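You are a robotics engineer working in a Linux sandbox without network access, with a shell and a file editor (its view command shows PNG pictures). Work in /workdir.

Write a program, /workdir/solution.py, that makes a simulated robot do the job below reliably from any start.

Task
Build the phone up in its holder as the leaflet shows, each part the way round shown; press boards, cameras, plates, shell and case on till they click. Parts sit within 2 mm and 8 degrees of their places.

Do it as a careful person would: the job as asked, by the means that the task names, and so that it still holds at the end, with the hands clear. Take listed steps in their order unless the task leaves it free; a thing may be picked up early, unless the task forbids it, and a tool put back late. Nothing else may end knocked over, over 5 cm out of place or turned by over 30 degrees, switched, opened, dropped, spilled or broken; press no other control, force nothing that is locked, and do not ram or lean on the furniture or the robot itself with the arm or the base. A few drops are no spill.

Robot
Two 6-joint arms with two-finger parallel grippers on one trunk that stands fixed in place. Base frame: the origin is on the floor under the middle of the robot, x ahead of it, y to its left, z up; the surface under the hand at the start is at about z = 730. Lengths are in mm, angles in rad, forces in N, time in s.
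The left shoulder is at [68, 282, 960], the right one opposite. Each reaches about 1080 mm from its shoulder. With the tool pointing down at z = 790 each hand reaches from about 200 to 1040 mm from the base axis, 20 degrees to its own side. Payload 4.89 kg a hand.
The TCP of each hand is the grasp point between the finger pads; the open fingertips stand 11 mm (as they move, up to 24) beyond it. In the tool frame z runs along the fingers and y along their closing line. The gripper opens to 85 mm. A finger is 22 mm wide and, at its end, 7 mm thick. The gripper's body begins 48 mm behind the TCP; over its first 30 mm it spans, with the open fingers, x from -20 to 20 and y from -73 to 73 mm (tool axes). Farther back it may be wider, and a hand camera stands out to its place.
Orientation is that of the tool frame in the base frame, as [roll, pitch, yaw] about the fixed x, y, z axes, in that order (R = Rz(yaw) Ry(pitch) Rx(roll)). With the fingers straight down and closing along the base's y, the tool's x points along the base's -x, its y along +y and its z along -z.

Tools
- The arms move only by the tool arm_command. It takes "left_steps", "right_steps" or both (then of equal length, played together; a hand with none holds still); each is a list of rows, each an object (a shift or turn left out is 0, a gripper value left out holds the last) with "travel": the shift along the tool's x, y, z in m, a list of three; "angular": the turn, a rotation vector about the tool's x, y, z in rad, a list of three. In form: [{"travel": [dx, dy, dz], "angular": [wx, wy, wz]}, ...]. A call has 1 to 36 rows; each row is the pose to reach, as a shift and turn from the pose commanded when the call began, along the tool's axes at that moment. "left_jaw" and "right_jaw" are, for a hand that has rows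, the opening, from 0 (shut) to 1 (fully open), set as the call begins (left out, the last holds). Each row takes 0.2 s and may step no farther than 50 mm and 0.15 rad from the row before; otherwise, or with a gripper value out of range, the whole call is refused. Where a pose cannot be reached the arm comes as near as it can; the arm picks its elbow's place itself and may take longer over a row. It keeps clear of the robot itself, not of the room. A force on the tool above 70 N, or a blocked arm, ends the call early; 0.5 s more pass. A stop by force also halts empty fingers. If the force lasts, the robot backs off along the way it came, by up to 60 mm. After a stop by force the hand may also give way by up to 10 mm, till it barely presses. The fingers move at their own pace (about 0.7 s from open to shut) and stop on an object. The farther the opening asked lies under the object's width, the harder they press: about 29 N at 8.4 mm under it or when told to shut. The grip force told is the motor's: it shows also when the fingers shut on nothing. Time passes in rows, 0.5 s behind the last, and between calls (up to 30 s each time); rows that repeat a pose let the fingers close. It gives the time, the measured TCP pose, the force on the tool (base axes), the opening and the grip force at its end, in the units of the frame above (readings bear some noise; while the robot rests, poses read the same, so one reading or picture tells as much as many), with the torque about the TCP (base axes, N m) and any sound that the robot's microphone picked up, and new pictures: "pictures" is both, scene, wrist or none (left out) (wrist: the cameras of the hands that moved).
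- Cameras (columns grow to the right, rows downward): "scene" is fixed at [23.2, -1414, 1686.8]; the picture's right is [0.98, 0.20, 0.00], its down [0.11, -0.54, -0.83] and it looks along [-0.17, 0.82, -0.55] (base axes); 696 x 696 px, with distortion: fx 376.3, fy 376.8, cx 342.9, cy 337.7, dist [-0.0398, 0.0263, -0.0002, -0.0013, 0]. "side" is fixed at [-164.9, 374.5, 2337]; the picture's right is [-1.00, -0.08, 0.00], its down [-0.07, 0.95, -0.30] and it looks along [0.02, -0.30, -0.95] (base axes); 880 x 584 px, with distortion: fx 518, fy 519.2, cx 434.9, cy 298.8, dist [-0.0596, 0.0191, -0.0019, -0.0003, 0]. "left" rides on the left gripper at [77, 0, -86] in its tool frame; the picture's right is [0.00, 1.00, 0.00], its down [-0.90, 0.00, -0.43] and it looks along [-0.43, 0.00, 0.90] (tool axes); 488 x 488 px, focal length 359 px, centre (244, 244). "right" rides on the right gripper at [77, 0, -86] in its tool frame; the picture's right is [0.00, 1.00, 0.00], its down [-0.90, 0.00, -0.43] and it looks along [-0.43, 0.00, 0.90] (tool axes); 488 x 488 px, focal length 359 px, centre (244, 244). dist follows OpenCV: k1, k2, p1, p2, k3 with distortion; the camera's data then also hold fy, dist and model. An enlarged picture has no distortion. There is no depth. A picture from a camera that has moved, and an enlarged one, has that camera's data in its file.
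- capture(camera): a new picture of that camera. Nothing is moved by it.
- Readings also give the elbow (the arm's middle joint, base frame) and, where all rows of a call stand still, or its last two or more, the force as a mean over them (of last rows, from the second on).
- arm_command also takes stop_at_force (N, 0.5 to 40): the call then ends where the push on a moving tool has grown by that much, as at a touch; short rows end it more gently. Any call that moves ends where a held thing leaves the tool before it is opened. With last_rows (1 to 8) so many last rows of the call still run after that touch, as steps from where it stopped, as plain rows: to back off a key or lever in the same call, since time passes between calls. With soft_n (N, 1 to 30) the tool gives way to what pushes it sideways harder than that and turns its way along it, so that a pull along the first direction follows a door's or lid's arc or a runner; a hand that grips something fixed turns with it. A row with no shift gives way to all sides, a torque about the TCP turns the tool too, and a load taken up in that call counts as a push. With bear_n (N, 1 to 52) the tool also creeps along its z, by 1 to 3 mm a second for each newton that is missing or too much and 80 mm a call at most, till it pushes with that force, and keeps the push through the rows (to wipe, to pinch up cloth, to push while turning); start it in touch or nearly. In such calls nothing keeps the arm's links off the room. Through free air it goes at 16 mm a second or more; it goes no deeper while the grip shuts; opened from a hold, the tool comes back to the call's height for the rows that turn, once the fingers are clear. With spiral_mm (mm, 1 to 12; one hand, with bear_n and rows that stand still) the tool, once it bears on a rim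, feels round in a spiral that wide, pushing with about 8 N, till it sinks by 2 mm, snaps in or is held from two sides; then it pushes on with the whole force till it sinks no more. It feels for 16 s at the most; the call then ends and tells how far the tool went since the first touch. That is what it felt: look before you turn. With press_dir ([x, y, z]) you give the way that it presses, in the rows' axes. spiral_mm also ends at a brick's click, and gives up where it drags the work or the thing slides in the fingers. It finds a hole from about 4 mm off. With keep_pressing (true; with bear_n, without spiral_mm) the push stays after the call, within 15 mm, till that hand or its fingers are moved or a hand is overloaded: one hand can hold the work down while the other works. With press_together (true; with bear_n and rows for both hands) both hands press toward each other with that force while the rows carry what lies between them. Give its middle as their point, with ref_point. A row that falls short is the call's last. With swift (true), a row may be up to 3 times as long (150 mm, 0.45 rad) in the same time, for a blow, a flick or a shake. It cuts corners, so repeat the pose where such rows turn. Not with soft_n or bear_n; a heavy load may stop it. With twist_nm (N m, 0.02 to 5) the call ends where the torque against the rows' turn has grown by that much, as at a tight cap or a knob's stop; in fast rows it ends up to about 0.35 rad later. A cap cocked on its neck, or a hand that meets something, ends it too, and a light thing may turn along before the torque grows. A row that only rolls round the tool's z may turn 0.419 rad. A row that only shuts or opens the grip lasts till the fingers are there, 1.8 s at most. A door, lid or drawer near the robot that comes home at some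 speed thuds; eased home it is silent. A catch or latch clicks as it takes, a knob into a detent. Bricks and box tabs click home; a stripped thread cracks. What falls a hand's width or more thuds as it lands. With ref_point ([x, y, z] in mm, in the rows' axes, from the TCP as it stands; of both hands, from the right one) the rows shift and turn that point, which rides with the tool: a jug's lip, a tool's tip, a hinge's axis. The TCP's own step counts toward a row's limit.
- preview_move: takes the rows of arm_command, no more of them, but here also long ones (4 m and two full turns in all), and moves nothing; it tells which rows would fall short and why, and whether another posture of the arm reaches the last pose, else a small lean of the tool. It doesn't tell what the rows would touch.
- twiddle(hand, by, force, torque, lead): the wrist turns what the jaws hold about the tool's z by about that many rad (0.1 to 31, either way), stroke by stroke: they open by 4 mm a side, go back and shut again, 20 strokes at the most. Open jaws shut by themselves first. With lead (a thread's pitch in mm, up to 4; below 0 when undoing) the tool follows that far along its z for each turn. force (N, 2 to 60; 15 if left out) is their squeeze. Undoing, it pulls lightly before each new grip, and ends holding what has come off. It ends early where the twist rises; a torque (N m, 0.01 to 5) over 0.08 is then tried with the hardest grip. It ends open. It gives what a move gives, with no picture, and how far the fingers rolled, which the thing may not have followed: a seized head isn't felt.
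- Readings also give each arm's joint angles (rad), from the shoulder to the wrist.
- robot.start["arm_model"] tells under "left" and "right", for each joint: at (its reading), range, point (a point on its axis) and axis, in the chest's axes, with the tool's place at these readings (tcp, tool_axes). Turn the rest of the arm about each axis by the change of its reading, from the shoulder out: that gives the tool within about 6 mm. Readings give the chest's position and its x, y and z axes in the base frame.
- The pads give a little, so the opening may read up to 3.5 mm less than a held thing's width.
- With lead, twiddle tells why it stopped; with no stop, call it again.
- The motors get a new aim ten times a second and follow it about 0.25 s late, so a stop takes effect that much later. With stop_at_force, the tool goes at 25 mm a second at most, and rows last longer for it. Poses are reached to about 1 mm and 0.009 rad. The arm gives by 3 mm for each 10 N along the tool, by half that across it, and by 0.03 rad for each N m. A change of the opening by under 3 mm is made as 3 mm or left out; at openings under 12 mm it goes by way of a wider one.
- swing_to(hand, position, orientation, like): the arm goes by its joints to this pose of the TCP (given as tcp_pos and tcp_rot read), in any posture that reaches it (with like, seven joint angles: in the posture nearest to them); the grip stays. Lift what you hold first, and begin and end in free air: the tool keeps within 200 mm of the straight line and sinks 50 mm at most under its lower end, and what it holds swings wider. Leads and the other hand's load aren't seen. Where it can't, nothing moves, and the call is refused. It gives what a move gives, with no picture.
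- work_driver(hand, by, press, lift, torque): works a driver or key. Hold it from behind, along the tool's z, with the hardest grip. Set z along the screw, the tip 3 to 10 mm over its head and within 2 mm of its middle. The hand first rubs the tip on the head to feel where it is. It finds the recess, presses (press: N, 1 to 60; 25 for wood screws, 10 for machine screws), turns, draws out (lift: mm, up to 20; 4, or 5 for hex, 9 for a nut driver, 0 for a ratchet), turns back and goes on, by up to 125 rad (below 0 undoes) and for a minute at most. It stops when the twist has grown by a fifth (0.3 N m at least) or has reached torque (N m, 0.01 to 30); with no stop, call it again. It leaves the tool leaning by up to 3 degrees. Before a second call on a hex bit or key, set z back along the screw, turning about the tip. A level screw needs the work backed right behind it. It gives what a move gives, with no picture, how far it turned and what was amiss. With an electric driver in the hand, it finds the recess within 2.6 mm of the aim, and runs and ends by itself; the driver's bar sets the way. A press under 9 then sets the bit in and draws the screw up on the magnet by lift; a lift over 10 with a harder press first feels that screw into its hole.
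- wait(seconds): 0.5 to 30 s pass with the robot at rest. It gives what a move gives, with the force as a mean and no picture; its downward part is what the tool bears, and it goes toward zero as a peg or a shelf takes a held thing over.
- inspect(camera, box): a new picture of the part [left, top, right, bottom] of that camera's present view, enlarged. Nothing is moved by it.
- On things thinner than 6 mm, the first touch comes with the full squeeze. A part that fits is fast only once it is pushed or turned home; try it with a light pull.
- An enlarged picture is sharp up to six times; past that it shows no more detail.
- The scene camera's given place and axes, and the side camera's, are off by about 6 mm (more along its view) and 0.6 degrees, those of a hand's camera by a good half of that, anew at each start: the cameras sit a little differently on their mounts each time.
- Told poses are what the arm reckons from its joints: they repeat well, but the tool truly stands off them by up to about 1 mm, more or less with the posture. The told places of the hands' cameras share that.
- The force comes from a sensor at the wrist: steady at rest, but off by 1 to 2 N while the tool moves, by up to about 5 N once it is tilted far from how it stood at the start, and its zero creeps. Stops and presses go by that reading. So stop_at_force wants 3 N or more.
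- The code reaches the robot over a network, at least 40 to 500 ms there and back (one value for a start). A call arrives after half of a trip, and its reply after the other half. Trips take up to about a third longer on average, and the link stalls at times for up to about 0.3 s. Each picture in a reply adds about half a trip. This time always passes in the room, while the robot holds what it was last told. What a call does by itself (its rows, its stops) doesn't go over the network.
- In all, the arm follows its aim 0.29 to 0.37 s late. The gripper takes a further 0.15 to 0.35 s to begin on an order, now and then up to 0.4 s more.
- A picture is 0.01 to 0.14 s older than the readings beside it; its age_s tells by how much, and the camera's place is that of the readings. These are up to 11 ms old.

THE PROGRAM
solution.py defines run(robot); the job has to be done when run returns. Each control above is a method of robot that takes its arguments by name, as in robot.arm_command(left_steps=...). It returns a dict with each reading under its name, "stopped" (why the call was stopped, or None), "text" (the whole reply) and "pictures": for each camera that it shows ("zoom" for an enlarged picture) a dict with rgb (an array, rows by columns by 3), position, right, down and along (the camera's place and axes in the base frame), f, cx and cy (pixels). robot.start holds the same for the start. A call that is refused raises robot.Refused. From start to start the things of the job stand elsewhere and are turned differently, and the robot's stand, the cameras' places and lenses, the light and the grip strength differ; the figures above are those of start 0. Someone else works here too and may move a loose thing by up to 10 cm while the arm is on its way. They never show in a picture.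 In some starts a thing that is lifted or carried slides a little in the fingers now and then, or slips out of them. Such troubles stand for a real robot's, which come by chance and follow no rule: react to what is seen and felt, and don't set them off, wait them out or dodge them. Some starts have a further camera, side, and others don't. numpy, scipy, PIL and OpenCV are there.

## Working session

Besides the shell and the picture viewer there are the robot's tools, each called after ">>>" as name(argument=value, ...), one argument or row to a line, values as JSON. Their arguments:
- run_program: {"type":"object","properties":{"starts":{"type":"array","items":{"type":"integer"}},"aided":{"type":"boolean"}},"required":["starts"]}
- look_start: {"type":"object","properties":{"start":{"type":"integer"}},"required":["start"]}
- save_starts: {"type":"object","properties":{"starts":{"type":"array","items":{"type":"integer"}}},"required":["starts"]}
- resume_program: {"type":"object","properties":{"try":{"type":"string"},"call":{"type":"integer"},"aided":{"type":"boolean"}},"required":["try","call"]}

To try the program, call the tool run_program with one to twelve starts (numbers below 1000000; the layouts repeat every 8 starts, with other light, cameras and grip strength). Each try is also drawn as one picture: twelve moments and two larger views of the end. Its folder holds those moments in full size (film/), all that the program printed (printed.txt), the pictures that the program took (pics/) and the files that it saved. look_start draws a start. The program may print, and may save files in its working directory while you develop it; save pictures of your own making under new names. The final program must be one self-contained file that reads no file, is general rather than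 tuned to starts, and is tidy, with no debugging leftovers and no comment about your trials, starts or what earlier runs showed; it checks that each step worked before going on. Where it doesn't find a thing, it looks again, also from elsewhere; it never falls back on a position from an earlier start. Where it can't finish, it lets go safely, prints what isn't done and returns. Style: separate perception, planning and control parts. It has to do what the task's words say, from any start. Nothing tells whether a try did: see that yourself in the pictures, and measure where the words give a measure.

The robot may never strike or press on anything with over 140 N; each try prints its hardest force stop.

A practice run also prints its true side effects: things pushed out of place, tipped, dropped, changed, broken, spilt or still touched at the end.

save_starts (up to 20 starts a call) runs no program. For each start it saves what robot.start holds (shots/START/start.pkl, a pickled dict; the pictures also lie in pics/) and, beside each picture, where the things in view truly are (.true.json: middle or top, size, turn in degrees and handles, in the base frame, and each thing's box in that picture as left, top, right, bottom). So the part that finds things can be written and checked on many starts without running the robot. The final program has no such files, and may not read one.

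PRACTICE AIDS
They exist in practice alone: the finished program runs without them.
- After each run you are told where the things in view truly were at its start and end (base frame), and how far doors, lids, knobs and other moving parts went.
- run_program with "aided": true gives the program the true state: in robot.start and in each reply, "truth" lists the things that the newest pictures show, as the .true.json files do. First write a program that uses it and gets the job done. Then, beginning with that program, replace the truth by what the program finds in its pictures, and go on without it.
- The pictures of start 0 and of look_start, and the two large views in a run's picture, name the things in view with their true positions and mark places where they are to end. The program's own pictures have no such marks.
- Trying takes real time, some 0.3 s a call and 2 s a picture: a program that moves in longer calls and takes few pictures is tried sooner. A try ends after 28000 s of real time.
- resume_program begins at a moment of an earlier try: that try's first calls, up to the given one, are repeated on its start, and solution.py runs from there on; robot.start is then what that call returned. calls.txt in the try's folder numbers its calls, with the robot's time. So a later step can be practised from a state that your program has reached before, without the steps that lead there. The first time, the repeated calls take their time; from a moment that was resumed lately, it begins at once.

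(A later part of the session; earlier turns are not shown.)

```bash
cd /workdir && cat dev/src/20_perception.py
```

```text
# ======================================================================================
# Perception
# ======================================================================================

def rounded_rectangle(sx, sy, radius):
    if radius <= 0:
        return np.array([[sx, sy], [-sx, sy], [-sx, -sy], [sx, -sy]]) / 2
    arcs = [np.array([a * (sx / 2 - radius), b * (sy / 2 - radius)])
            + radius * np.array([np.cos(t), np.sin(t)])
            for k, (a, b) in enumerate(((1, 1), (-1, 1), (-1, -1), (1, -1)))
            for t in (k + np.linspace(0, 1, 6)) * np.pi / 2]
    return np.array(arcs)


def prism_hull(p):
    rings = []
    for a in (0.0, np.pi / 4, np.pi / 2) if p.fillet else (0.0,):
        inset, rise = p.fillet * (1 - np.cos(a)), p.fillet * (1 - np.sin(a))
        ring = rounded_rectangle(p.sx - 2 * inset, p.sy - 2 * inset, max(p.corner, p.fillet) - inset) + (p.x, p.y)
        rings += [np.c_[ring, np.full(len(ring), z)] for z in (p.z0 + rise, p.z1 - rise)]
    return np.vstack(rings)


def prism_edges(p, spacing):
    """Points on a prism's edges: place, direction, both faces' normals, outward direction, radius."""
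    corner = max(p.corner - p.fillet, 0.0)
    hx, hy = p.sx / 2 - p.fillet - corner, p.sy / 2 - p.fillet - corner
    z0, z1 = p.z0 + p.fillet, p.z1 - p.fillet
    centre, rim, rows = np.array([p.x, p.y, 0.0]), [], []

    def spread(length, least):
        count = max(least, round(length / spacing))
        return (np.arange(count) + 0.5) / count

    for k in range(4):
        n = turn(EZ, k * np.pi / 2)[:3, 0]
        t = np.cross(EZ, n)
        depth, half = (hx, hy) if k % 2 == 0 else (hy, hx)
        pivot = centre + depth * n + half * t
        if half > 0.9:
            rim += [(centre + (depth + corner) * n + (2 * u - 1) * (half - 0.3) * t, n) for u in spread(2 * half, 2)]
        if corner > 0:
            for a in spread(corner * np.pi / 2, 1) * np.pi / 2:
                m = np.cos(a) * n + np.sin(a) * t
                rim.append((pivot + corner * m, m))
        elif z1 - z0 > 2.5:
            rows += [(pivot + (z0 + u * (z1 - z0)) * EZ, EZ, n, t, n + t) for u in spread(z1 - z0, 2)]
    for point, n in rim:
        t = np.cross(EZ, n)
        if p.z0 == p.z1:
            rows.append((point + p.z1 * EZ, t, EZ, -EZ, n))
        else:
            rows += [(point + z1 * EZ, t, EZ, n, n + EZ), (point + z0 * EZ, t, -EZ, n, n - EZ)]
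    return np.array(rows).reshape(-1, 5, 3)


class Shape:
    """A thing's looks: which edges and colours a camera sees of it."""

    def __init__(self, prisms):
        self.prisms = prisms
        self.up = None      # if set, the faces show that did while this direction of its own frame was up
        frames = [np.eye(3) if p.face is None else p.face[:3, :3] for p in prisms]
        self.hulls = [prism_hull(p) @ R.T for p, R in zip(prisms, frames)]
        points = np.vstack(self.hulls)
        self.low, self.high = points.min(0), points.max(0)
        self.size, self.middle = self.high - self.low, (self.low + self.high) / 2
        self.radius = norm(self.size) / 2
        self.corners = box_corners(self.low, self.high)
        spacing = np.clip(self.radius / 14, 0.9, 2.5)
        found = [(k, prism_edges(p, spacing) @ frames[k].T) for k, p in enumerate(prisms) if p.traced]
        self.edges = np.concatenate([rows for _, rows in found])
        self.owner = np.concatenate([np.full(len(rows), k + 1) for k, rows in found])
        self.fillet = np.array([0.0] + [p.fillet for p in prisms])[self.owner]
        self.markings = [k + 1 for k, p in enumerate(prisms) if k and p.face is None]
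        self.tints = tint(np.array([(0, 0, 0)] + [p.colour for p in prisms], np.float32))

    def paint(self, view, T):
        """A label image of the thing in that view: each pixel's prism, counted from 1."""
        eye = apply(inv(T), view.eye)
        labels = np.zeros(view.rgb.shape[:2], np.uint8)
        order = [k for k, p in enumerate(self.prisms) if p.face is None]
        up = T[2, :3] if self.up is None else self.up
        lit = [k for k, p in enumerate(self.prisms) if p.face is not None and up @ p.face[:3, 2] > 0.7]
        if eye[2] < self.prisms[0].z1:
            order = [k for k in reversed(order) if self.prisms[k].z1 > self.prisms[k].z0] + lit
        else:
            order[1:1] = lit
        for k in order:
            hull = cv2.convexHull(np.round(view.project(apply(T, self.hulls[k])) * 16).astype(np.int32))
            cv2.fillConvexPoly(labels, hull, k + 1, shift=4)
        return labels

    def outline(self, view, T, labels=None):
        """The visible edge points and their outward directions (own frame), and their indices."""
        place, along, first, second, out = self.edges.transpose(1, 0, 2)
        sight = unit(place - apply(inv(T), view.eye))
        across = unit(np.cross(along, sight))
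        across *= np.sign((across * out).sum(1))[:, None]
        points = place + self.fillet[:, None] * across
        keep = (((first * sight).sum(1) < 0) != ((second * sight).sum(1) < 0)) & (np.abs((along * sight).sum(1)) < 0.9)
        labels = self.paint(view, T) if labels is None else labels
        pixels = view.project(apply(T, points))
        step = 2 * unit(view.project(apply(T, points + 0.1 * across)) - pixels)
        behind = pick_pixels(labels, pixels + step)
        keep &= pick_pixels(labels, pixels - step) == self.owner
        keep &= (behind != self.owner) & np.any(self.tints[behind] != self.tints[self.owner], axis=1)
        keep &= pick_pixels(view.clear, pixels) > 0
        keep &= (pick_pixels(view.burnt, pixels) == 0) | (np.minimum(self.tints[behind, 0], self.tints[self.owner, 0]) < PALE)
        keep &= (first[:, 2] > 0.5) | (apply(T, points)[:, 2] > view.rim)
        return points[keep], along[keep], np.flatnonzero(keep)


def pick_pixels(image, pixels):
    """The image's values at these pixels; 0 outside."""
    u, v = np.round(pixels).astype(int).T
    inside = (u >= 0) & (v >= 0) & (u < image.shape[1]) & (v < image.shape[0])
    return image[v * inside, u * inside] * inside


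OPPONENT = np.array([[1, 1, 1], [4, -4, 0], [2.4, 2.4, -4.8]], np.float32)
DARK_FLOOR = 45
PALE = 6.3          # an edge between two tints that are brighter than this vanishes where a picture is burnt out
VIEW_SLACK = 0.3


def tint(rgb):
    """Colour as log brightness and two hues that hardly depend on the light."""
    channels = rgb @ OPPONENT.T
    total = channels[..., :1] + DARK_FLOOR
    return np.concatenate([np.log(total), channels[..., 1:] / total], -1)


def told_pose(picture):
    u, _, v = np.linalg.svd(np.array([picture['right'], picture['down'], picture['along']], float).T)
    return pose(picture['position'], u @ v)


class View:
    """A hand camera's picture, with the camera's nominal pose and how it sits off that."""

    def __init__(self, picture, nominal, mount):
        self.rgb, self.nominal = np.asarray(picture['rgb']), nominal
        self.f = float(picture['f'])
        self.centre = np.array([picture['cx'], picture['cy']], float) - 0.5
        self.tint = tint(self.rgb.astype(np.float32))
        self.channels = self.rgb.astype(np.float32) @ OPPONENT.T
        self.clear = np.zeros(self.rgb.shape[:2], np.uint8)
        self.clear[4:-4, 4:-4] = 1
        self.burnt = cv2.erode((self.rgb.min(2) > 248).astype(np.uint8), np.ones((3, 3), np.uint8))
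        self.rim = -np.inf      # under this height, walls hide a thing's sides
        self.fields = {}
        spots = np.mgrid[20:len(self.rgb) - 20:24, 20:len(self.rgb) - 20:24].reshape(2, -1).T
        self.grain = np.median(edge_profiles(self, spots, np.tile([1.0, 0.0], (len(spots), 1)), 2)[1])
        self.remount(mount)

    def remount(self, mount):
        self.pose = self.nominal @ mount
        self.eye, self.inverse = self.pose[:3, 3], inv(self.pose)

    def project(self, points):
        q = apply(self.inverse, points)
        return q[..., :2] / np.maximum(q[..., 2:], 1.0) * self.f + self.centre

    def ray(self, pixel):
        return unit(self.pose[:3, :3] @ np.r_[(pixel - self.centre) / self.f, 1.0])

    def ground(self, pixel, z):
        ray = self.ray(np.asarray(pixel, float))
        return self.eye + ray * (z - self.eye[2]) / ray[2]

    def scale(self, point):
        """Pixels per mm at that point."""
        return self.f / max(apply(self.inverse, point)[2], 1.0)

    def hide(self, points):
        """Leaves out what lies behind the convex body with these corners."""
        cv2.fillConvexPoly(self.clear, cv2.convexHull(np.round(self.project(points)).astype(np.int32)), 0)

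    def unhidden(self):
        twin = copy.copy(self)
        twin.clear = np.pad(np.ones_like(self.clear[4:-4, 4:-4]), 4)
        return twin

    def field(self, step):
        """Edge direction (as a doubled angle) and tint on a grid of that many pixels."""
        if step not in self.fields:
            smooth = cv2.GaussianBlur(self.tint, (0, 0), max(0.8, 0.4 * step))
            gx, gy = (cv2.Sobel(smooth, cv2.CV_32F, *d, scale=max(2, step) / 8) for d in ((1, 0), (0, 1)))
            double = np.dstack([(gx * gx - gy * gy).sum(2), (2 * gx * gy).sum(2)])
            double /= (gx * gx + gy * gy).sum(2)[..., None] + 0.07 ** 2
            double = cv2.GaussianBlur(double, (0, 0), 0.5 * step)
            self.fields[step] = np.ascontiguousarray(np.dstack([double, smooth])[::step, ::step].transpose(2, 0, 1))
        return self.fields[step]


def tint_agreement(seen, expected):
    """1 where the tints (first axis) are alike, falling to 0."""
    gap = ((seen[0] - expected[0]) / 0.9) ** 2 + ((seen[1] - expected[1]) ** 2 + (seen[2] - expected[2]) ** 2) / 0.55 ** 2
    return np.exp(-gap)


def face_samples(shape, view, labels, count=48):
    """Pixels inside the thing's faces, with the tint to expect and a weight that favours small faces."""
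    x, y, w, h = cv2.boundingRect(labels)
    patch = cv2.copyMakeBorder(labels[y:y + h, x:x + w], 1, 1, 1, 1, cv2.BORDER_CONSTANT) if w else labels[:1, :1] * 0
    square = np.ones((3, 3), np.uint8)
    v, u = np.nonzero((patch > 0) & (cv2.erode(patch, square) == cv2.dilate(patch, square)))
    pixels, tints = np.c_[u + x - 1, v + y - 1], shape.tints[patch[v, u]]
    visible = pick_pixels(view.clear, pixels) > 0
    pixels, tints = pixels[visible], tints[visible]
    if len(pixels) < 4:
        return np.zeros((0, 2)), np.zeros((0, 3))
    _, group, sizes = np.unique(tints[:, 0], return_inverse=True, return_counts=True)
    order = np.argsort(group, kind='stable')
    weight = np.cumsum(sizes[group[order]] ** -0.5)
    chosen = order[np.searchsorted(weight, (np.arange(count) + 0.5) / count * weight[-1])]
    return pixels[chosen], tints[chosen]


def match_map(shape, view, T, reach, step):
    """How well the thing, posed so, matches the picture at each shift of up to reach grid steps."""
    labels = shape.paint(view, T)
    points, along, _ = shape.outline(view, T, labels)
    inner, tints = face_samples(shape, view, labels)
    if len(points) < 8 or not len(inner):
        return np.zeros((2 * reach + 1,) * 2)
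    few = slice(None, None, len(points) // 90 + 1)
    pixels = view.project(apply(T, points[few]))
    tx, ty = unit(view.project(apply(T, points[few] + 0.1 * along[few])) - pixels).T
    key = (step, reach)
    if key not in view.fields:
        padded = np.pad(view.field(step), ((0, 0), (reach, reach + 1), (reach, reach + 1)))
        view.fields[key] = np.lib.stride_tricks.sliding_window_view(padded, (2 * reach + 1,) * 2, axis=(1, 2))
    windows = view.fields[key]
    u, v = np.round(pixels / step).astype(int).T
    edges = np.tensordot(np.array([ty * ty - tx * tx, -2 * tx * ty], np.float32), windows[:2, v, u], 2) / len(u)
    u, v = np.round(inner / step).astype(int).T
    return edges + tint_agreement(windows[2:, v, u], tints.T[..., None, None]).mean(0)


def best_shift(shape, view, T, reach_mm, cell_mm):
    """The best match near T: its score and the pixel where the thing's middle then lies."""
    middle = apply(T, shape.middle)
    scale = view.scale(middle)
    step = max(1, round(cell_mm * scale))
    reach = int(np.ceil(reach_mm * scale / step))
    scores = match_map(shape, view, T, reach, step)
    v, u = np.unravel_index(scores.argmax(), scores.shape)
    return scores[v, u], view.project(middle) + (np.array([u, v]) - reach) * step


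def edge_profiles(view, pixels, normals, reach):
    """Edge strength across each model edge, at steps of half a pixel."""
    offsets = np.arange(-reach - 3, reach + 3.01, 0.5)
    along = np.c_[normals[:, 1], -normals[:, 0]]
    profile = 0
    for side in (-2.0, -0.7, 0.7, 2.0):
        at = ((pixels + side * along)[:, None] + offsets[:, None] * normals[:, None]).astype(np.float32)
        profile = profile + cv2.remap(view.channels, at[..., 0], at[..., 1], cv2.INTER_LINEAR,
                                      borderMode=cv2.BORDER_REPLICATE) / 4
    slope = norm(2 * gaussian_filter1d(profile, 2.0, axis=1, order=1) * (1, 0.7, 0.7), axis=2)
    slope /= profile[..., 0].mean(1, keepdims=True) + DARK_FLOOR
    return offsets[5:-5], slope[:, 5:-5]


def trace(shape, view, T, reach):
    """Matches the model's edge points to the picture's edges within reach pixels.

    Gives the points (own frame), the pixels found, the edges' normals and a weight from 0 to 1.
    """
    points, along, _ = shape.outline(view, T)
    if not len(points):
        return points, np.zeros((0, 2)), np.zeros((0, 2)), np.zeros(0)
    pixels = view.project(apply(T, points))
    tangent = unit(view.project(apply(T, points + 0.1 * along)) - pixels)
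    normals = np.c_[-tangent[:, 1], tangent[:, 0]]
    offsets, slope = edge_profiles(view, pixels, normals, np.ceil(reach))
    left, mid, right = slope[:, :-2], slope[:, 1:-1], slope[:, 2:]
    strength = mid ** 3 / (mid ** 3 + (0.012 + 2.5 * view.grain) ** 3) * ((mid >= left) & (mid > right))
    best = (strength * mid ** 0.4 * np.exp(-(offsets[1:-1] / reach) ** 2)).argmax(1)
    at = np.arange(len(best)), best
    bend = np.minimum(left[at] - 2 * mid[at] + right[at], -1e-9)
    offset = offsets[1:-1][best] + np.clip(0.25 * (left[at] - right[at]) / bend, -0.5, 0.5)
    return points, pixels + offset[:, None] * normals, normals, strength[at]


class Sighting(namedtuple('Sighting', 'pose edges markings colour weakest')):
    """A fitted pose, and how far the pictures bear out all its edges, those on its top and its colours,
    and the edges of the direction that shows worst."""

    def score(self):
        return self.edges + 0.5 * self.colour

    def framed(self):
        """Marked down if it has no markings and isn't bounded all round, like a stripe on the table."""
        return self._replace(edges=min(self.edges, 0.2 + 1.3 * max(self.weakest, self.markings)))

    def merit(self):
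        """The score for choosing between lies: a bare side matches more easily than the marked top."""
        return self.colour * (self.edges + np.clip(1.5 * self.markings - 0.3, 0.04, 0.6) * face_up(self.pose))


def refine(shape, views, T, reaches=(8, 5, 3, 2), prior=None):
    """Moves T till the model's edges lie on the pictures' edges.

    Each view may be off by a little, as the arm's readings are. The prior is a pose and a
    6 x 6 weight matrix for deviations from it, in the thing's frame.
    """
    count = len(views)
    slack = np.zeros((count, 3))
    for reach in reaches:
        traced = [trace(shape, view, shift(*d) @ T, reach) for view, d in zip(views, slack)]
        for _ in range(3):
            H = np.diag([0.5] * 3 + [0.5 * shape.radius ** 2] * 3 + [VIEW_SLACK ** -2] * 3 * count)
            g = np.r_[np.zeros(6), -slack.ravel() / VIEW_SLACK ** 2]
            for k, (view, (points, found, normals, weight)) in enumerate(zip(views, traced)):
                own = shift(*slack[k]) @ T
                q = apply(view.inverse @ own, points)
                miss = ((found - view.project(apply(own, points))) * normals).sum(1)
                pull = np.c_[normals, -(normals * q[:, :2]).sum(1) / q[:, 2]] * view.f / q[:, 2:] @ view.inverse[:3, :3]
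                J = np.zeros((len(points), len(g)))
                J[:, :3], J[:, 6 + 3 * k:9 + 3 * k] = pull @ T[:3, :3], pull * (count > 1)
                J[:, 3:6] = np.cross(points, J[:, :3])
                w = 0.3 * weight / (1 + (miss / (0.35 * reach)) ** 2)
                H, g = H + (J.T * w) @ J, g + J.T @ (w * miss)
            if prior is not None:
                H[:6, :6] += prior[1]
                g[:6] += prior[1] @ untwist(inv(T) @ prior[0])
            step = np.linalg.solve(H, g)
            T, slack = T @ twist(step), slack + step[6:].reshape(-1, 3)
    return Sighting(T, *support(shape, views, [shift(*d) @ T for d in slack]))


def support(shape, views, poses):
    """What the views bear out of the thing at these poses, as the figures of a sighting, each from 0 to 1."""
    edges, marked, axes, tints, kinds = [], [], [], [], []
    for view, T in zip(views, poses):
        labels = shape.paint(view, T)
        _, along, index = shape.outline(view, T, labels)
        points, found, _, weight = trace(shape, view, T, 2)
        edges.append(weight * np.exp(-(norm(found - view.project(apply(T, points)), axis=1) / 1.5) ** 2))
        marked.append(np.isin(shape.owner[index], shape.markings))
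        axes.append(np.abs(along).argmax(1))
        pixels, expected = face_samples(shape, view, labels, 120)
        u, v = pixels.astype(int).T
        tints.append(tint_agreement(view.tint[v, u].T, expected.T))
        kinds.append(expected[:, 0])
    edges, marked, axes, tints, kinds = (np.concatenate(values) for values in (edges, marked, axes, tints, kinds))
    colour = np.prod([tints[kinds == kind].mean() ** (kinds == kind).mean() for kind in np.unique(kinds)]) if len(kinds) else 0.0
    directions = [edges[axes == k] for k in range(3) if abs(poses[0][2, k]) < 0.7]
    weakest = min((share.mean() for share in directions if len(share) > 5), default=0.0)
    return edges.sum() / max(len(edges), 12), edges[marked].sum() / max(marked.sum(), 12), colour, weakest


def meeting_point(views, pixels):
    """The point nearest to the rays through these pixels, and by how much they miss it."""
    across = [np.eye(3) - np.outer(r, r) for r in (v.ray(p) for v, p in zip(views, pixels))]
    point = np.linalg.solve(sum(across), sum(A @ v.eye for A, v in zip(across, views)))
    return point, max(norm(A @ (point - v.eye)) for A, v in zip(across, views))


def centred(shape, T, point):
    """T shifted so that the thing's middle lies at that point."""
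    return placed(T, point - T[:3, :3] @ shape.middle)


def distance(shape, A, B):
    """How far apart the thing's middle lies in these two poses."""
    return norm(apply(A, shape.middle) - apply(B, shape.middle))


def best_matches(shape, view, guesses, reach_mm, cell_mm):
    """Each guess shifted across the view to where it matches best: scores and poses, the best first."""
    matches = []
    for T in guesses:
        score, pixel = best_shift(shape, view, T, reach_mm, cell_mm)
        away = norm(apply(T, shape.middle) - view.eye)
        matches.append((score, centred(shape, T, view.eye + away * view.ray(pixel))))
    return sorted(matches, key=lambda match: -match[0])


def leanings(shape, T, turns, tilts):
    """T turned about the vertical and leant to eight sides, about the thing's middle."""
    leans = [np.eye(4)] + [turn((np.cos(a), np.sin(a), 0), t) for t in tilts for a in np.arange(8) * np.pi / 4]
    middle = apply(T, shape.middle)
    return [centred(shape, turn(EZ, heading_of(T) + a) @ lean @ turn(EZ, -heading_of(T)) @ T, middle)
            for a in turns for lean in leans]


def heading_of(T):
    """The heading of the first of the thing's axes that lies about level."""
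    k = 0 if abs(T[2, 0]) < 0.8 else 1
    return np.arctan2(T[1, k], T[0, k])


def stereo_fit(shape, views, guesses, keep):
    """The pose that fits two or more close views best, starting from these guesses."""
    cell, reach = np.clip(shape.radius / 35, 0.35, 1.0), 8 + shape.radius / 5

    def ranked(poses):
        matches = []
        for T in poses:
            scores, pixels = zip(*(best_shift(shape, view, T, reach, cell) for view in views))
            point, miss = meeting_point(views, pixels)
            matches.append((np.mean(scores) - 0.1 * max(miss - cell, 0), centred(shape, T, point)))
        return [T for _, T in sorted(matches, key=lambda match: -match[0])]

    starts = ranked(guesses)[:keep]
    fit = max((refine(shape, views, T, (10, 7, 5, 3, 2)) for T in starts), key=Sighting.score)
    if fit.edges > 0.65 or shape.radius < 12:
        return fit
    T = starts[0]
    for angle in rad([8, 8, 6, 4, 2]):
        turns = [turn(axis, sign * angle) for axis in np.eye(3) for sign in (1, -1)]
        T = ranked([T] + [centred(shape, R @ T, apply(T, shape.middle)) for R in turns])[0]
    return max(fit, refine(shape, views, T, (10, 7, 5, 3, 2)), key=Sighting.score)


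SHAPES = {name: Shape(prisms) for name, prisms in LOOKS.items()}


def calibrate(views, chassis):
    """How the camera sits on its mount, and the chassis's pose, from views of the empty chassis."""
    shape, fits = SHAPES['chassis'], []
    middle = apply(chassis, shape.middle)
    for view in views:
        guesses = [shift(*(deeper * unit(middle - view.eye))) @ chassis for deeper in range(-24, 25, 4)]
        fits.append(refine(shape, [view], best_matches(shape, view, guesses, 14, 0.6)[0][1], (4, 3, 2)))
    mount = np.zeros(6)
    for _ in range(2):
        traced = [trace(shape, view, fit.pose, 2) for view, fit in zip(views, fits)]

        def misses(x):
            rows = [mount_weight * x[:6], [300 * x[9], 300 * x[10]]]
            for k, (view, (points, found, normals, weight)) in enumerate(zip(views, traced)):
                wobble = x[12 + 6 * k:18 + 6 * k]
                view.remount(twist(x[:6]) @ twist(wobble))
                miss = ((view.project(apply(chassis @ twist(x[6:12]), points)) - found) * normals).sum(1)
                rows += [miss * weight, wobble_weight * wobble]
            return np.concatenate(rows)

        mount_weight, wobble_weight = np.array([0.15, 0.15, 0.05, 80, 80, 80]), np.repeat([3, 1200], 3)
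        size = np.tile(np.repeat([1, 0.01], 3), 2 + len(views))
        x = least_squares(misses, np.r_[mount, np.zeros(6 + 6 * len(views))], x_scale=size, loss='soft_l1').x
        misses(x)
        mount, chassis = x[:6], levelled(chassis @ twist(x[6:12]))
        fits = [refine(shape, [view], chassis, (3, 2)) for view in views]
    quality = min(fit.edges for fit in fits)
    for view in views:
        view.remount(twist(mount))
    return twist(mount), chassis, quality
```

```bash
cd /workdir && cat dev/src/25_finding.py; sed -n 1,215p dev/src/30_planning.py
```

```text
def overturned(part):
    """The other lies in which a part may come to rest; the large ones don't fall far enough to turn over."""
    return LIES[1:] if part.tumbles else LIES[1:2] if SHAPES[part.name].radius < 30 else []


def scan(shape, view, z, rests, headings, cell_mm, count):
    """The best matches anywhere in a picture from above: scores and poses, with the middle at height z."""
    middle = view.ground(view.centre, z)
    step = max(1, round(cell_mm * view.scale(middle)))
    reach = len(view.rgb) // (2 * step)
    guesses = [centred(shape, turn(EZ, a) @ rest, middle) for rest in rests for a in headings]
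    maps = np.array([match_map(shape, view.unhidden(), T, reach, step) for T in guesses])
    grid = np.stack(np.meshgrid(*[np.arange(-reach, reach + 1)] * 2), -1).reshape(-1, 2) * step + view.centre
    best, found = maps.max(0) * pick_pixels(view.clear, grid).reshape(maps.shape[1:]), []
    for _ in range(count):
        v, u = np.unravel_index(best.argmax(), best.shape)
        point = view.ground(view.centre + (np.array([u, v]) - reach) * step, z)
        found.append((best[v, u], centred(shape, guesses[maps[:, v, u].argmax()], point)))
        cv2.circle(best, (int(u), int(v)), int(max(shape.radius, 8) / cell_mm), -9, -1)
    return found


def stiffness(T, frame, shifts, turns):
    """A prior at T that allows these deviations (mm and rad) along the axes of frame."""
    R = np.kron(np.eye(2), frame[:3, :3].T @ T[:3, :3])
    return T, R.T @ np.diag(1 / np.square(np.r_[shifts, turns])) @ R


def refine_flat(name, views, T):
    """The pose of a large level thing that lies at about T and at that height."""
    return levelled(refine(SHAPES[name], views, T, (12, 8, 5, 3), stiffness(T, np.eye(4), (50, 50, 0.1), (1e-3, 1e-3, 1))).pose)


def find_flat(name, view, z, headings, cell_mm):
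    """A large level thing at about height z, from one picture from above."""
    shape = SHAPES[name]
    score, T = scan(shape, view, z + shape.middle[2], [np.eye(4)], headings, cell_mm, 1)[0]
    return score, refine_flat(name, [view], T)


def distant_shape(part):
    return SHAPES.get(part.name + ' from afar', SHAPES[part.name])


def glimpse(shape, view, T):
    """A part's pose from one distant picture, which tells little of its height."""
    reaches = (4, 3, 2) if shape.radius < 30 else (9, 6, 4, 2)
    sighting = refine(shape, [view], T, reaches, stiffness(T, np.eye(4), (20, 20, 3), (0.15, 0.15, 1))).framed()
    shown = view.clear[shape.paint(view, sighting.pose) > 0]
    return sighting._replace(edges=sighting.edges * shown.sum() / max(shown.size, 1))


def search(part, view, z, any_lie=True):
    """Where the part may lie in a picture from above, the likeliest first."""
    shape, sightings = distant_shape(part), []
    cell = np.clip(shape.radius / 14, 1.1, 3.5)
    headings = np.arange(0, 2 * np.pi / part.ways - 0.01, rad(15 if shape.radius < 30 else 7.5))
    spots = scan(shape, view, z + shape.middle[2], [np.eye(4)], headings, cell, 6)
    if any_lie and overturned(part):
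        spots += scan(shape, view, z + shape.middle[2], overturned(part)[:3], headings, cell, 4)
    for _, T in spots:
        guesses = leanings(shape, T, rad([-5, 0, 5]), rad([24] if shape.radius < 30 else [8, 25]))
        sightings += [max((glimpse(shape, view, G) for _, G in best_matches(shape, view, guesses, 3 * cell, cell / 2)[:3]),
                          key=Sighting.merit)]
    return sorted(sightings, key=Sighting.merit, reverse=True)


def sort_out(parts, view, z, known):
    """Poses for as many of the parts as a picture from above shows; known holds where they were last seen."""
    found = {}

    def claim(part, sighting):
        shape = SHAPES[part.name]
        free = pick_pixels(view.clear, view.project(apply(sighting.pose, [shape.middle])))[0]
        if part not in found and free and sighting.score() > 0.85:
            found[part] = sighting.pose
            view.hide(apply(sighting.pose, shape.corners))

    parts = sorted(parts, key=lambda part: -SHAPES[part.name].radius)
    for part in parts:
        if part in known:
            sighting = glimpse(distant_shape(part), view, known[part])
            if sighting.markings > 0.3 or sighting.edges > 0.85:
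                claim(part, sighting)
    for part in parts:
        if part not in found and SHAPES[part.name].radius > 12:
            claim(part, search(part, view, z, any_lie=False)[0])
    rivals = [(part, sighting) for part in parts if part not in found for sighting in search(part, view, z)]
    for rival in sorted(rivals, key=lambda rival: -rival[1].merit()):
        claim(*rival)
    return found


def measure(part, views, T, doubt):
    """The part's pose from close views, in any lie; where lies look alike, the one nearest to T.

    What else speaks against a pose, doubt(pose), is taken off its score.
    """
    shape = SHAPES[part.name]
    middle = apply(T, shape.middle)
    best, worth = None, -np.inf
    for turns, lie in product(([0], np.arange(1, 12 // part.ways) * np.pi / 6), [np.eye(4)] + overturned(part)):
        if worth > 1.15 or any(turns) and best.score() - doubt(best.pose) > 1.2:
            break
        rest = centred(shape, levelled(T, part.tumbles) @ lie, middle)
        guesses = leanings(shape, rest, turns, rad([20] if any(turns) else [14, 27, 42]))
        free = stereo_fit(shape, views, [T] * (not best) + guesses, 3 if best else 5).framed()
        flat = centred(shape, levelled(free.pose), apply(free.pose, shape.middle))
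        level = refine(shape, views, flat, (8, 5, 3, 2), stiffness(flat, np.eye(4), (9, 9, 9), (1e-4, 1e-4, 1))).framed()
        fit = level if level.score() - doubt(level.pose) > free.score() - doubt(free.pose) - 0.06 else free
        if fit.merit() - doubt(fit.pose) > worth + 0.03:
            best, worth = fit, fit.merit() - doubt(fit.pose)
    return best


def in_place(part, views, T):
    """How well close views bear out that the part lies level at T, or a little proud of it."""
    shape = SHAPES[part.name]
    pixels = [best_shift(shape, view, T @ shift(z=0.7), 1.6, 0.2)[1] for view in views]
    starts = [centred(shape, T, meeting_point(views, pixels)[0]), T, T @ shift(z=1.5)]
    prior = stiffness(T, T, (2 if part is SIM else 0.6, 0.6, 1.5), (0.015, 0.08 if part is SIM else 0.015, 0.03))
    return max((refine(shape, views, G, (9, 6, 4, 2), prior) for G in starts), key=Sighting.score)


def slot_filled(view, mouth):
    """Whether the SIM slot, with its middle at mouth, is closed: an open one is darker than the wall around it."""
    heights = np.arange(-2.4, 2.5, 0.2)
    slot, wall = (np.array([np.median(pick_pixels(view.channels[..., 0], view.project(apply(mouth, [(0, y, z) for y in span]))))
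                            for z in heights]) for span in (np.arange(-5, 5.1), np.arange(-19, -9.9)))
    return np.convolve(slot / np.maximum(wall, 1), np.ones(7) / 7, 'valid').min() > 0.6


def find_fingers(view, tips, opening):
    """How far the fingertips stand beside the tip frame, along its x and y, from a picture of them."""
    shape = Shape([mark(side * (opening / 2 + offset), 20, width, 40, 0, colour) for side in (1, -1)
                   for offset, width, colour in ((0.82, 1.65, DARK), (4.22, 5.15, GREY))])
    front = pose((PAD_HALF_WIDTH, 0, 0), np.c_[-EY, -EZ, EX])
    fits = []
    for x in np.arange(-2, 2.1, 0.8):
        for y in np.arange(-2, 2.1, 0.8):
            T = tips @ shift(x, y) @ front
            fits.append(refine(shape, [view], T, (7, 4, 2), stiffness(T, tips, (2, 2, 0.01), (0.01, 0.01, 0.01))))
    best = max(fits, key=lambda fit: fit.edges)
    return (inv(tips) @ best.pose @ inv(front))[:2, 3] if best.edges > 0.5 else np.zeros(2)


def follow(part, view, T, tool):
    """The pose of a part that lies at about T, from the picture taken just before gripping it."""
    shape = SHAPES[part.name]
    near = best_matches(shape, view, [T], 5, 0.4)[0][1]
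    prior = stiffness(T, tool, (5, 5, 0.15), (0.02, 0.02, 0.1))
    return refine(shape, [view], near, (10, 6, 4, 3), prior)


def as_gripped(part, view, T, tool):
    """The pose of a part that has just been gripped at about T, and a copy of its shape with the edges as seen there."""
    shape = SHAPES[part.name]
    starts = [shift(*(x * tool[:3, 0])) @ T for x in (0, -0.8, 0.8)] + [best_matches(shape, view, [T], 2, 0.2)[0][1]]
    prior = stiffness(T, tool, (1.5, 1, 0.3), (0.02, 0.03, 0.02))
    sighting = max((refine(shape, [view], G, (10, 6, 4, 3), prior) for G in starts), key=Sighting.score)
    for angle in rad([-22, -11, 11, 22]):
        G = centred(shape, turn(tool[:3, 0], angle) @ T, apply(sighting.pose, shape.middle))
        rolled = refine(shape, [view], G, (10, 6, 4, 3), stiffness(G, tool, (1.5, 1, 0.6), (0.15, 0.03, 0.02)))
        sighting = rolled if rolled.edges > sighting.edges + 0.1 else sighting
    index = shape.outline(view, sighting.pose)[2]
    points, found, _, weight = trace(shape, view, sighting.pose, 4)
    seen = apply(view.inverse @ sighting.pose, points)
    seen[:, :2] = (found - view.centre) / view.f * seen[:, 2:]
    imprint, clear = copy.copy(shape), weight > 0.7
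    imprint.edges, imprint.owner, imprint.fillet = (rows[index[clear]] for rows in (shape.edges, shape.owner, shape.fillet))
    imprint.up = sighting.pose[2, :3]
    imprint.edges[:, 0] += (apply(inv(sighting.pose) @ view.pose, seen) - points)[clear]
    return sighting, imprint


def in_hand(imprint, view, T, tool):
    """The pose of a held part that was last known at T; it may have slid or swivelled between the pads."""
    still = refine(imprint, [view], T, (6, 4, 3), stiffness(T, tool, (1, 1, 0.3), (0.02, 0.03, 0.02)))
    if still.edges > 0.8:
        return still._replace(pose=T)
    middle = apply(T, imprint.middle)
    guesses = [centred(imprint, turn(tool[:3, 1], a) @ T, middle - d * EZ)
               for a in rad([0, -7, 7, -15, 15, -25, 25]) for d in (0, 1.5, 3, 6)]
    prior = stiffness(T, tool, (2, 1, 3), (0.02, 0.2, 0.02))
    slid = max((refine(imprint, [view], G, (10, 6, 4, 3, 2), prior)
                for _, G in best_matches(imprint, view, guesses, 8, np.clip(imprint.radius / 40, 0.3, 1))[:4]), key=Sighting.score)
    return slid if slid.edges > still.edges + 0.12 else still._replace(pose=T)


# ======================================================================================
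# Planning
# ======================================================================================
# A solid is a box, held as the 4 x 4 matrix that maps the cube from -1 to 1 onto it.
# The tip frame has the tool's axes and its origin midway between the ends of the fingers.

BITE = 3.5              # how far the pads should reach below a part's upper edge
OVERLAP = 1.2           # how far they must reach below a plate; short of that, only a corner of leaning fingers holds it
RELEASE = 3.6           # how far the jaws open to let go
MAX_YAW, MAX_TILT = rad(125), rad(56)
TIPPING = rad(75)       # a flat part that is let go at this tilt falls on its underside
CUBE = box_corners((-1, -1, -1), (1, 1, 1))

Grasp = namedtuple('Grasp', 'tips width pinch slack way')
Grasp.__doc__ = "The tip frame in the part's frame, the width, whether only corners hold, each open finger's play, the way out."
Plan = namedtuple('Plan', 'cost grasp goal')
Drag = namedtuple('Drag', 'tips pull')


def finger_length(opening):
    """How far the fingertips stand beyond the TCP: they swing on links of 57 mm."""
    return 24.1 - 57 + np.sqrt(57 ** 2 - ((opening - 11) / 2) ** 2)


def upright(yaw=0.0, pitch=0.0):
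    """The tool pointing down, leant forwards and then turned about the vertical, in degrees."""
    return turn(EZ, rad(yaw)) @ turn(EY, rad(pitch) + np.pi)


def viewpoint(point, orientation, away, camera):
    """The tool pose of that orientation at which its camera looks at the point from that far away."""
    turned = orientation @ camera
    return placed(turned, point - away * turned[:3, 2]) @ inv(camera)


def solid(x0, x1, y0, y1, z0, z1):
    return pose(((x0 + x1) / 2, (y0 + y1) / 2, (z0 + z1) / 2), np.diag([x1 - x0, y1 - y0, z1 - z0]) / 2)


def part_solids(part):
    shape = SHAPES[part.name]
    return np.array([solid(p.x - p.sx / 2, p.x + p.sx / 2, p.y - p.sy / 2, p.y + p.sy / 2, p.z0, p.z1 + 0.7 * (p.corner * 2 == p.sx))
                     for p in shape.prisms if p.z1 > p.z0])


def hand_solids(width, slack=0.0):
    """The fingers, swept from that width to their open place, then palm, camera and wrist; in the tip frame."""
    inner, outer = width / 2, width / 2 + slack + PAD_THICKNESS
    fingers = [solid(-half, half, *sorted((s * inner, s * (outer + back))), -72, -start)
               for s in (1, -1) for half, back, start in ((PAD_HALF_WIDTH, 0, 0), (8, 7.3, 5.5))]
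    palm = 65 + 0.12 * width
    return np.array(fingers + [solid(-22, 22, -palm, palm, -110, -50), solid(55, 100, -25, 25, -150, -100),
                               solid(-48, 48, -48, 48, -330, -100)])


def grown(solids, sideways, upwards):
    """The solids made larger by a margin to the sides and above."""
    solids = np.array(solids)
    edges = solids[:, :3, :3]
    lengths = norm(edges, axis=1, keepdims=True)
    edges *= 1 + np.where(np.abs(edges[:, 2:]) > 0.7 * lengths, upwards, sideways) / lengths
    return solids


def corners_of(solids):
    return np.vstack([apply(S, CUBE) for S in solids])


def headroom(moving, fixed, way=EZ, offsets=((0, 0, 0),)):
    """For each offset of the moving solids: how far they must go along way to be clear of the fixed ones for good."""
    a, b = (s.reshape(-1, 3, 4) for s in np.broadcast_arrays(moving[:, None, :3], fixed[None, :, :3]))
    ea, eb = (unit(s[..., :3].swapaxes(1, 2)) for s in (a, b))
    axes = np.concatenate([ea, eb, np.cross(ea[:, :, None], eb[:, None]).reshape(-1, 9, 3)], 1)
    axes = unit(np.where(norm(axes, axis=2, keepdims=True) < 1e-3, way, axes))
    axes *= np.where(axes @ way < 0, -1, 1)[..., None]
    reach = (np.abs(axes @ a[..., :3]).sum(2) + np.abs(axes @ b[..., :3]).sum(2))[..., None]
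    gap, moves = axes @ (a - b)[..., 3:], axes @ np.transpose(offsets)
    rate = np.maximum(axes @ way, 1e-6)[..., None]
    enter, leave = ((-reach - gap - moves) / rate).max(1), ((reach - gap - moves) / rate).min(1)
    return np.where(enter < leave, leave, -np.inf).max(0)


def near(solids, point):
    """Those of the solids that a hand at the point may meet: the taller they are, the farther off."""
    inside = np.clip(np.einsum('kij,j->ki', inv(solids), np.r_[point, 1]), -1, 1)
    height = solids[:, 2, 3] + np.abs(solids[:, 2, :3]).sum(1) - point[2]
    return solids[norm(np.einsum('kij,kj->ki', solids, inside)[:, :3] - point, axis=1) < 130 + 2 * np.maximum(height, 0)]


def up_axis(T):
    """The axis of the thing's own frame that points most nearly upwards."""
    k = np.argmax(np.abs(T[2, :3]))
    return np.eye(3)[k] * np.sign(T[2, k])


def best_way_round(part, T, frame):
    """Of the poses that look the same as T, the one that is turned least from frame, or is rolled about its x."""
    alike = [T @ turn(EZ, 2 * np.pi * k / part.ways) for k in range(part.ways)]
    return max(alike, key=lambda other: other[:3, 0] @ frame[:3, 0] + 0.5 * other[:3, 1] @ frame[:3, 1])


def attitude(tool):
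    """The tool's orientation as a lean about x and about y, after a turn about the vertical."""
    lean = unit(np.cross(tool[:3, 2], EZ)) * np.arccos(np.clip(-tool[2, 2], -1, 1))
    return np.r_[lean[:2], heading(turn(lean, -1) @ tool @ inv(upright()))]


def posture_cost(tool):
    """How awkward the tool's orientation is; infinite where it shouldn't be used."""
    lean = np.arccos(np.clip(-tool[2, 2], -1, 1))
    yaw = abs(np.arctan2(-tool[0, 1] - tool[1, 0], tool[1, 1] - tool[0, 0]))
    return 1.5 * lean + 1.5 * lean ** 2 + 0.2 * yaw if lean < MAX_TILT and yaw < MAX_YAW else np.inf


def grasp_families(part, T):
    """For each closing direction and pitch: the tips' orientation and places (part's frame), width, pinches and costs."""
    body = part_solids(part)[0]
    half, up = np.diag(body)[:3], up_axis(T)
    wanted = BITE if half[2] < 5 else 2 * BITE
    shallow = OVERLAP + (2 * half[2] if half[2] < 1 else 1)
    for closing in np.vstack([np.eye(3), -np.eye(3)]):
        width = 2 * half @ np.abs(closing)
        if closing @ up or not 4 < width < WIDEST - 10:
            continue
        along = np.cross(up, closing)
        length, top = 2 * half @ np.abs(along), body[:3, 3] + up * half
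        span = min(length / 2 + 7, 14)
        spots = np.linspace(-0.5, 0.5, 41) * min(length, 60)
        for pitch in rad([0, -12, 12, -20, 20, -25, 25, -40, 40, -50, 50, -55, 55]):
            R = pose(rotation=np.c_[along, closing, -up]) @ turn(EY, pitch)
            if not np.isfinite(posture_cost(T @ R)):
                continue
            corner = -PAD_HALF_WIDTH * np.sign(pitch) * R[:3, 0]
            offsets, depths = (g.ravel() for g in np.meshgrid(np.arange(-span, span + 0.1, 0.7),
                                                              np.arange(0.5, wanted + 1.5 - corner @ up, 0.35)))
            places = top + np.outer(offsets, along) - np.outer(depths + corner @ up, up)
            edge = (top + spots[:, None] * along - places[:, None]) @ R[:3, :3]
            inside = np.minimum(2 * (PAD_HALF_WIDTH - np.abs(edge[..., 0])), -edge[..., 2])
            bite, share = inside.max(1), np.clip(inside / wanted, 0, 1)
            hold = np.minimum(share.mean(1) * min(length, 60) / min(length, 12), share.max(1))
            off_centre = np.abs(share @ spots) / np.maximum(share.sum(1), 1e-6)
            pinch = depths < shallow
            bite[pinch], off_centre[pinch] = depths[pinch], np.abs(offsets + corner @ along)[pinch]
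            hold[pinch] = (0.15 + 0.03 * depths[pinch]) * (off_centre[pinch] < length / 2 - 1.5) * (rad(15) < abs(pitch) < rad(30))
            cost = 12 * (1 - hold) ** 1.5 + 0.1 * off_centre + 0.02 * np.abs(offsets) + 0.1 * np.abs(bite - wanted - 0.5)
            good = (hold > 0.14) & (bite < 9)
            if good.any():
                yield R, places[good], width, bite[good] < shallow, cost[good] + posture_cost(T @ R)


def plan_handling(part, T, goals, obstacles, guide, reachable, failed=()):
    """The best grasp of the part at T that can also set it down at one of the goals, or None.

    Up to the height guide above a goal, its walls lead a part that is let go.
    Grasps like the failed ones (tip frames, as they stood) cost more.
    """
    best = Plan(np.inf, None, None)
    here = near(obstacles, T[:3, 3])
    for R, places, width, pinch, cost in sorted(grasp_families(part, T), key=lambda family: family[-1].min()):
        ends = sorted(((goal, extra + posture_cost(goal @ R)) for goal, extra in goals), key=lambda end: end[1])
        for other in (other for other in failed if angle_between(T @ R, other) < rad(7)):
            cost += 1.5 * np.exp(-norm(apply(T, places) - other[:3, 3], axis=1) / 12)
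        if not ends or cost.min() + ends[0][1] >= best.cost:
            continue
        closing = T[:3, :3] @ R[:3, 1]
        way = unit(EZ - closing[2] * closing)
        slack, crowding = np.zeros(len(places)), np.full(len(places), np.inf)
        left = np.flatnonzero(cost + ends[0][1] < best.cost)
        for play, margin, penalty in ((1.2, 0.4, 3.0), (1.7, 0.8, 1.2), (2.5, 1.3, 0.0)):
            hand = T @ R @ hand_solids(width, play)
            left = left[headroom(hand, grown(here, margin, 0.15 + margin / 4), way, places[left] @ T[:3, :3].T) <= 0]
            slack[left], crowding[left] = play, penalty
        for goal, extra in ends:
            left = np.flatnonzero(cost + crowding + extra < best.cost)
            if not len(left):
                break
            drop = release_height(goal @ R, width, obstacles, places[left] @ goal[:3, :3].T)
            total = (cost + crowding)[left] + extra + 0.5 * drop + 1.5 * np.maximum(drop - guide, 0)
            total[drop > guide + (3 if guide else 0.6)] = np.inf
            k = left[total.argmin()]
            grasp = Grasp(placed(R, places[k]), width, pinch[k], slack[k], way)
            if total.min() < best.cost:
                if not reachable(T @ grasp.tips):
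                    break
                if reachable(goal @ grasp.tips):
                    best = Plan(total.min(), grasp, goal)
    return best if best.grasp else None


def release_height(tips, width, obstacles, offsets=((0, 0, 0),), margin=0.8):
    """How far above that pose the fingers must stay so that they can open."""
    there = grown(near(obstacles, tips[:3, 3]), margin, 0.35)
    return np.maximum(headroom(tips @ hand_solids(width, RELEASE / 2), there, EZ, offsets), 0)


def ways_out(part, T, obstacles):
    """Shifts that would bring a hemmed-in part into the open, the best first."""
    solids, options = T @ part_solids(part), []
    here = near(obstacles, T[:3, 3])
    for sixteenth, length in product(range(16), (8, 16, 30)):
        path = np.linspace(0, length, 7)[:, None] * turn(EZ, sixteenth * np.pi / 8)[:3, 0]
        blocked = headroom(solids, here, EZ, path) > 1
        cramped = [headroom(grown(solids[:1], room, 0), here, EZ, path[-1:])[0] > 1 for room in (2, 5, 9, 13, 18)]
        if not blocked[-1]:
            options.append((2 * blocked.mean() + np.mean(cramped) + length / 200, path[-1]))
    return [pull for _, pull in sorted(options, key=lambda option: option[0])]


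def plan_drag(part, T, obstacles, pulls):
    """The first of these shifts through which the shut fingers can draw the part, with their tip frame; or None."""
    solids, middle = T @ part_solids(part), apply(T, SHAPES[part.name].middle)
    here = grown(near(obstacles, middle), 0.8, 0.3)
    spots = np.array(list(product(range(-16, 17, 2), range(-16, 17, 2), [0])), float)
    for pull in pulls:
        holds = []
```

```bash
cd /workdir && cat dev/src/40_control.py
```

```text
# ======================================================================================
# Control
# ======================================================================================

ARM_STIFFNESS = 2.7     # N/mm along the tool
DRAG_FORCE = 4
PINCH_FORCE = 7         # on what a flat part lies on; it keeps the fingertips from riding up over the part's edges


class Trouble(Exception):
    """A step did not go as planned."""


class OutOfReach(Trouble):
    """The arm fell short of a pose."""


class Lost(Trouble):
    """A part is nowhere to be seen."""


def glide(start, end, step, angle=0.13):
    """Poses on the straight way from start to end, the end included."""
    x = untwist(inv(start) @ end)
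    count = int(max(1, np.ceil(norm(x[:3]) / step - 1e-6), np.ceil(norm(x[3:]) / angle)))
    return [start @ twist(x * k / count) for k in range(1, count + 1)]


def sweep(start, end, step, angle):
    """As glide, for a tool that points downwards: it turns by way of its usual heading, not round the back."""
    a, b = (np.r_[T[:3, 3], attitude(T)] for T in (start, end))
    count = int(np.ceil(max(1, norm((b - a)[:3]) / step, (norm((b - a)[3:5]) + abs(b[5] - a[5])) / angle)))
    return [placed(turn(np.r_[x[3:5], 0], 1) @ turn(EZ, x[5]) @ upright(), x[:3]) for x in np.linspace(a, b, count + 1)[1:]]


def nearest_on_path(poses, T):
    """The pose on the path through these poses that lies nearest to T."""
    dense = poses[:1] + [P for A, B in zip(poses, poses[1:]) for P in glide(A, B, 0.1, 0.002)]
    return min(dense, key=lambda P: norm(P[:3, 3] - T[:3, 3]) + 20 * angle_between(P, T))


class Arm:
    """One arm with its gripper and camera."""

    def __init__(self, robot, side):
        self.robot, self.side = robot, side
        self.mount = np.eye(4)          # how the camera sits off its nominal pose
        self.stretch = np.zeros(3)      # how the fingertips sit off theirs, as that camera sees it
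        self.load = np.zeros((0, 3))    # corners of what the hand holds, in the tool's frame
        self.narrowest = 0.0            # the opening under which it has lost that
        self.clicks = 0
        self.reach = {}                 # which steep or near poses the arm can take
        self.posture = list(robot.start[side + '_joint angles'])
        self.read(robot.start)
        self.aim = self.tcp
        picture = robot.start['pictures'][side]
        self.camera = inv(self.tcp) @ told_pose(picture)
        self.focal, self.pixels = picture['f'], len(picture['rgb'])

    def read(self, reply):
        rotation = Rotation.from_euler('xyz', reply[self.side + '_tcp_rot']).as_matrix()
        self.tcp = pose(reply[self.side + '_tcp_pos'], rotation)
        self.force = np.array(reply[self.side + '_contact_force'], float)
        self.opening = float(reply[self.side + '_opening'])
        self.time, self.stopped = reply['time'], reply['stopped']
        self.clicks += sum(line.startswith('heard') and ('snap' in line or 'click' in line)
                           for line in reply['text'].splitlines())

    def holding(self):
        return self.opening > self.narrowest

    def tips(self, opening):
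        """The tip frame in the tool's frame."""
        return shift(*(self.stretch + finger_length(opening) * EZ))

    def rows(self, poses):
        steps = (untwist(inv(self.aim) @ T) for T in poses)
        return {self.side + '_steps': [dict(travel=(x[:3] / 1000).tolist(), angular=x[3:].tolist()) for x in steps]}

    def reachable(self, tips):
        """Whether the arm can bring the fingertips to that pose, with some lean to spare."""
        x = attitude(tips)
        if norm(x[:2]) < rad(30) and abs(x[2]) < rad(100) and tips[0, 3] > 420:
            return True
        key = (*np.round(tips[:3, 3] / 25), *np.round(x / 0.1))
        if key not in self.reach:
            further = placed(turn(np.r_[x[:2], 0], 0.08) @ tips, tips[:3, 3]) @ inv(self.tips(20))
            path = sweep(self.aim, shift(z=50) @ further, 60, 0.25) + [further]
            self.reach[key] = 'fall short' not in self.robot.preview_move(**self.rows(path))['text']
        return self.reach[key]

    def play(self, poses, jaw=None, **options):
        """Runs through the poses; tells whether that went without a stop."""
        for first in range(0, len(poses), 36):
            batch = poses[first:first + 36]
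            options.update(self.rows(batch))
            if jaw is not None:
                options[self.side + '_jaw'] = float(np.clip(jaw / WIDEST, 0, 1))
            self.read(self.robot.arm_command(**options))
            if self.stopped:
                on_path = "row's line" in self.stopped
                self.aim = nearest_on_path([self.aim] + batch, self.tcp) if on_path else self.tcp
                return False
            self.aim = batch[-1]
        return True

    def go(self, *targets, step=40.0, rest=1, **options):
        poses = [self.aim]
        for target in targets:
            poses += glide(poses[-1], target, step)
        return self.play(poses[1:] + poses[-1:] * rest, **options)

    def set_jaw(self, opening):
        self.go(self.aim, jaw=opening, rest=4)

    def above(self, T, height):
        """T, raised if need be so that fingers and load are above that height."""
        ends = apply(self.tips(11), box_corners((-PAD_HALF_WIDTH, -12 - self.opening / 2, 0), (PAD_HALF_WIDTH, 12 + self.opening / 2, 0)))
        return shift(z=max(0.0, height - apply(T, np.vstack([ends, self.load]))[:, 2].min())) @ T

    def travel(self, target, height, jaw=None):
        """Goes up to that height, across and down to the target."""
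        step, angle = (20, 0.09) if len(self.load) else (45, 0.14)
        poses = [self.aim]
        start, end = self.above(self.aim, height), self.above(target, height)
        if start[2, 3] > self.aim[2, 3] + 0.5:
            poses += glide(self.aim, start, step / 2) + [start]
            if jaw is not None:
                self.play(poses[1:])
                poses = [self.aim]
        poses += [self.above(T, height) for T in sweep(start, end, step, angle)]
        if end[2, 3] > target[2, 3] + 0.5:
            poses += [end] + glide(end, target, step / 3)
        if self.play(poses[1:] + [target] * 2, jaw) and 2 < norm(self.tcp[:3, 3] - target[:3, 3]) < 20:
            self.go(target)
            self.aim = self.tcp
            self.go(target, step=5, rest=2)
        if self.stopped:
            raise Trouble(f'the {self.side} arm was {self.stopped.partition(";")[0]}')
        if norm(self.tcp[:3, 3] - target[:3, 3]) > 4 or angle_between(self.tcp, target) > 0.05:
            self.aim = self.tcp
            raise OutOfReach(f'the {self.side} arm did not get where it was sent')

    def unwind(self, target):
        """Rises and swings to the target in the posture that the arm had at the start."""
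        self.go(shift(z=120) @ self.aim, step=20)
        angles = Rotation.from_matrix(target[:3, :3]).as_euler('xyz')
        self.read(self.robot.swing_to(hand=self.side, position=target[:3, 3].tolist(), orientation=angles.tolist(), like=self.posture))
        self.aim = self.tcp
        self.go(target)

    def trim(self, way=EZ):
        """Takes a step against way in free air and corrects the aim by what the tool then reads.

        The arm ignores changes of under a millimetre, so the correction comes with the next step.
        """
        self.go(shift(*(-2.2 * way)) @ self.aim, rest=2)
        miss = self.tcp[:3, 3] - self.aim[:3, 3]
        turned = twist(np.r_[0, 0, 0, 0.8 * untwist(inv(self.aim) @ self.tcp)[3:]])
        self.aim = shift(*(0.65 * miss)) @ self.aim @ turned

    def lower(self, target, way=EZ, force=4):
        """Goes down along way to the target, or till it touches; gives the distance left."""
        last = shift(*(2.2 * way)) @ target
        if (self.aim[:3, 3] - last[:3, 3]) @ way < 1 or self.go(last, step=2.2, rest=0, stop_at_force=force):
            self.go(target, step=3.3, rest=2)
        return (self.tcp[:3, 3] - target[:3, 3]) @ way

    def feel(self, target, force=3):
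        """Creeps towards the target till it touches; tells whether it did."""
        return not self.go(target, step=1.0, rest=1, stop_at_force=force)

    def pinch(self, opening, way):
        """Closes the fingers to that opening while their corners bear on the surface just below them."""
        bearing = self.feel(shift(*(-2.4 * way)) @ self.aim)
        touching = self.aim
        if bearing:
            self.go(shift(*(-PINCH_FORCE / ARM_STIFFNESS * way)) @ touching, step=3)
        self.set_jaw(opening)
        self.go(touching, step=3, rest=2)

    def drag(self, target, pulls):
        """Bears on what lies at about the target and draws it through these shifts; gives how far it went."""
        if not self.feel(shift(z=-2) @ target):
            return np.zeros(3)
        bearing = shift(z=-DRAG_FORCE / ARM_STIFFNESS) @ self.aim
        self.go(bearing, step=3)
        self.go(*(shift(*pull) @ bearing for pull in pulls), step=3, stop_at_force=3 * DRAG_FORCE)
        went = self.aim[:3, 3] - bearing[:3, 3]
        self.go(shift(z=5) @ self.aim, step=2.5)
        return went

    def push(self, direction, force):
        """Pushes on what the tool touches with that force and draws back a little; gives how far it got."""
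        start = self.aim
        self.go(shift(*(direction * force / 2)) @ start, step=1.2, rest=2, stop_at_force=force)
        reached = self.tcp
        self.go(shift(*(-2.5 * direction)) @ start, step=4)
        return reached

    def look(self, point=None, radius=None):
        """A picture; enlarged to a ball of that radius about the point, if these are given."""
        half = u = v = self.pixels // 2
        if point is not None:
            q = apply(inv(self.tcp @ self.camera @ self.mount), point)
            half = int(np.clip(self.focal * radius / q[2], self.pixels / 12 + 1, half))
            u, v = np.clip(q[:2] / q[2] * self.focal + u, half, self.pixels - half).astype(int).tolist()
        reply = self.robot.inspect(camera=self.side, box=[u - half, v - half, u + half, v + half])
        if self.side + '_tcp_pos' in reply:
            self.read(reply)
        view = View(reply['pictures']['zoom'], self.tcp @ self.camera, self.mount)
        if self.opening > WIDEST - 3:
            for finger in (self.tcp @ self.tips(self.opening) @ hand_solids(self.opening - 2))[:4]:
                view.hide(apply(finger, CUBE))
        return view
```

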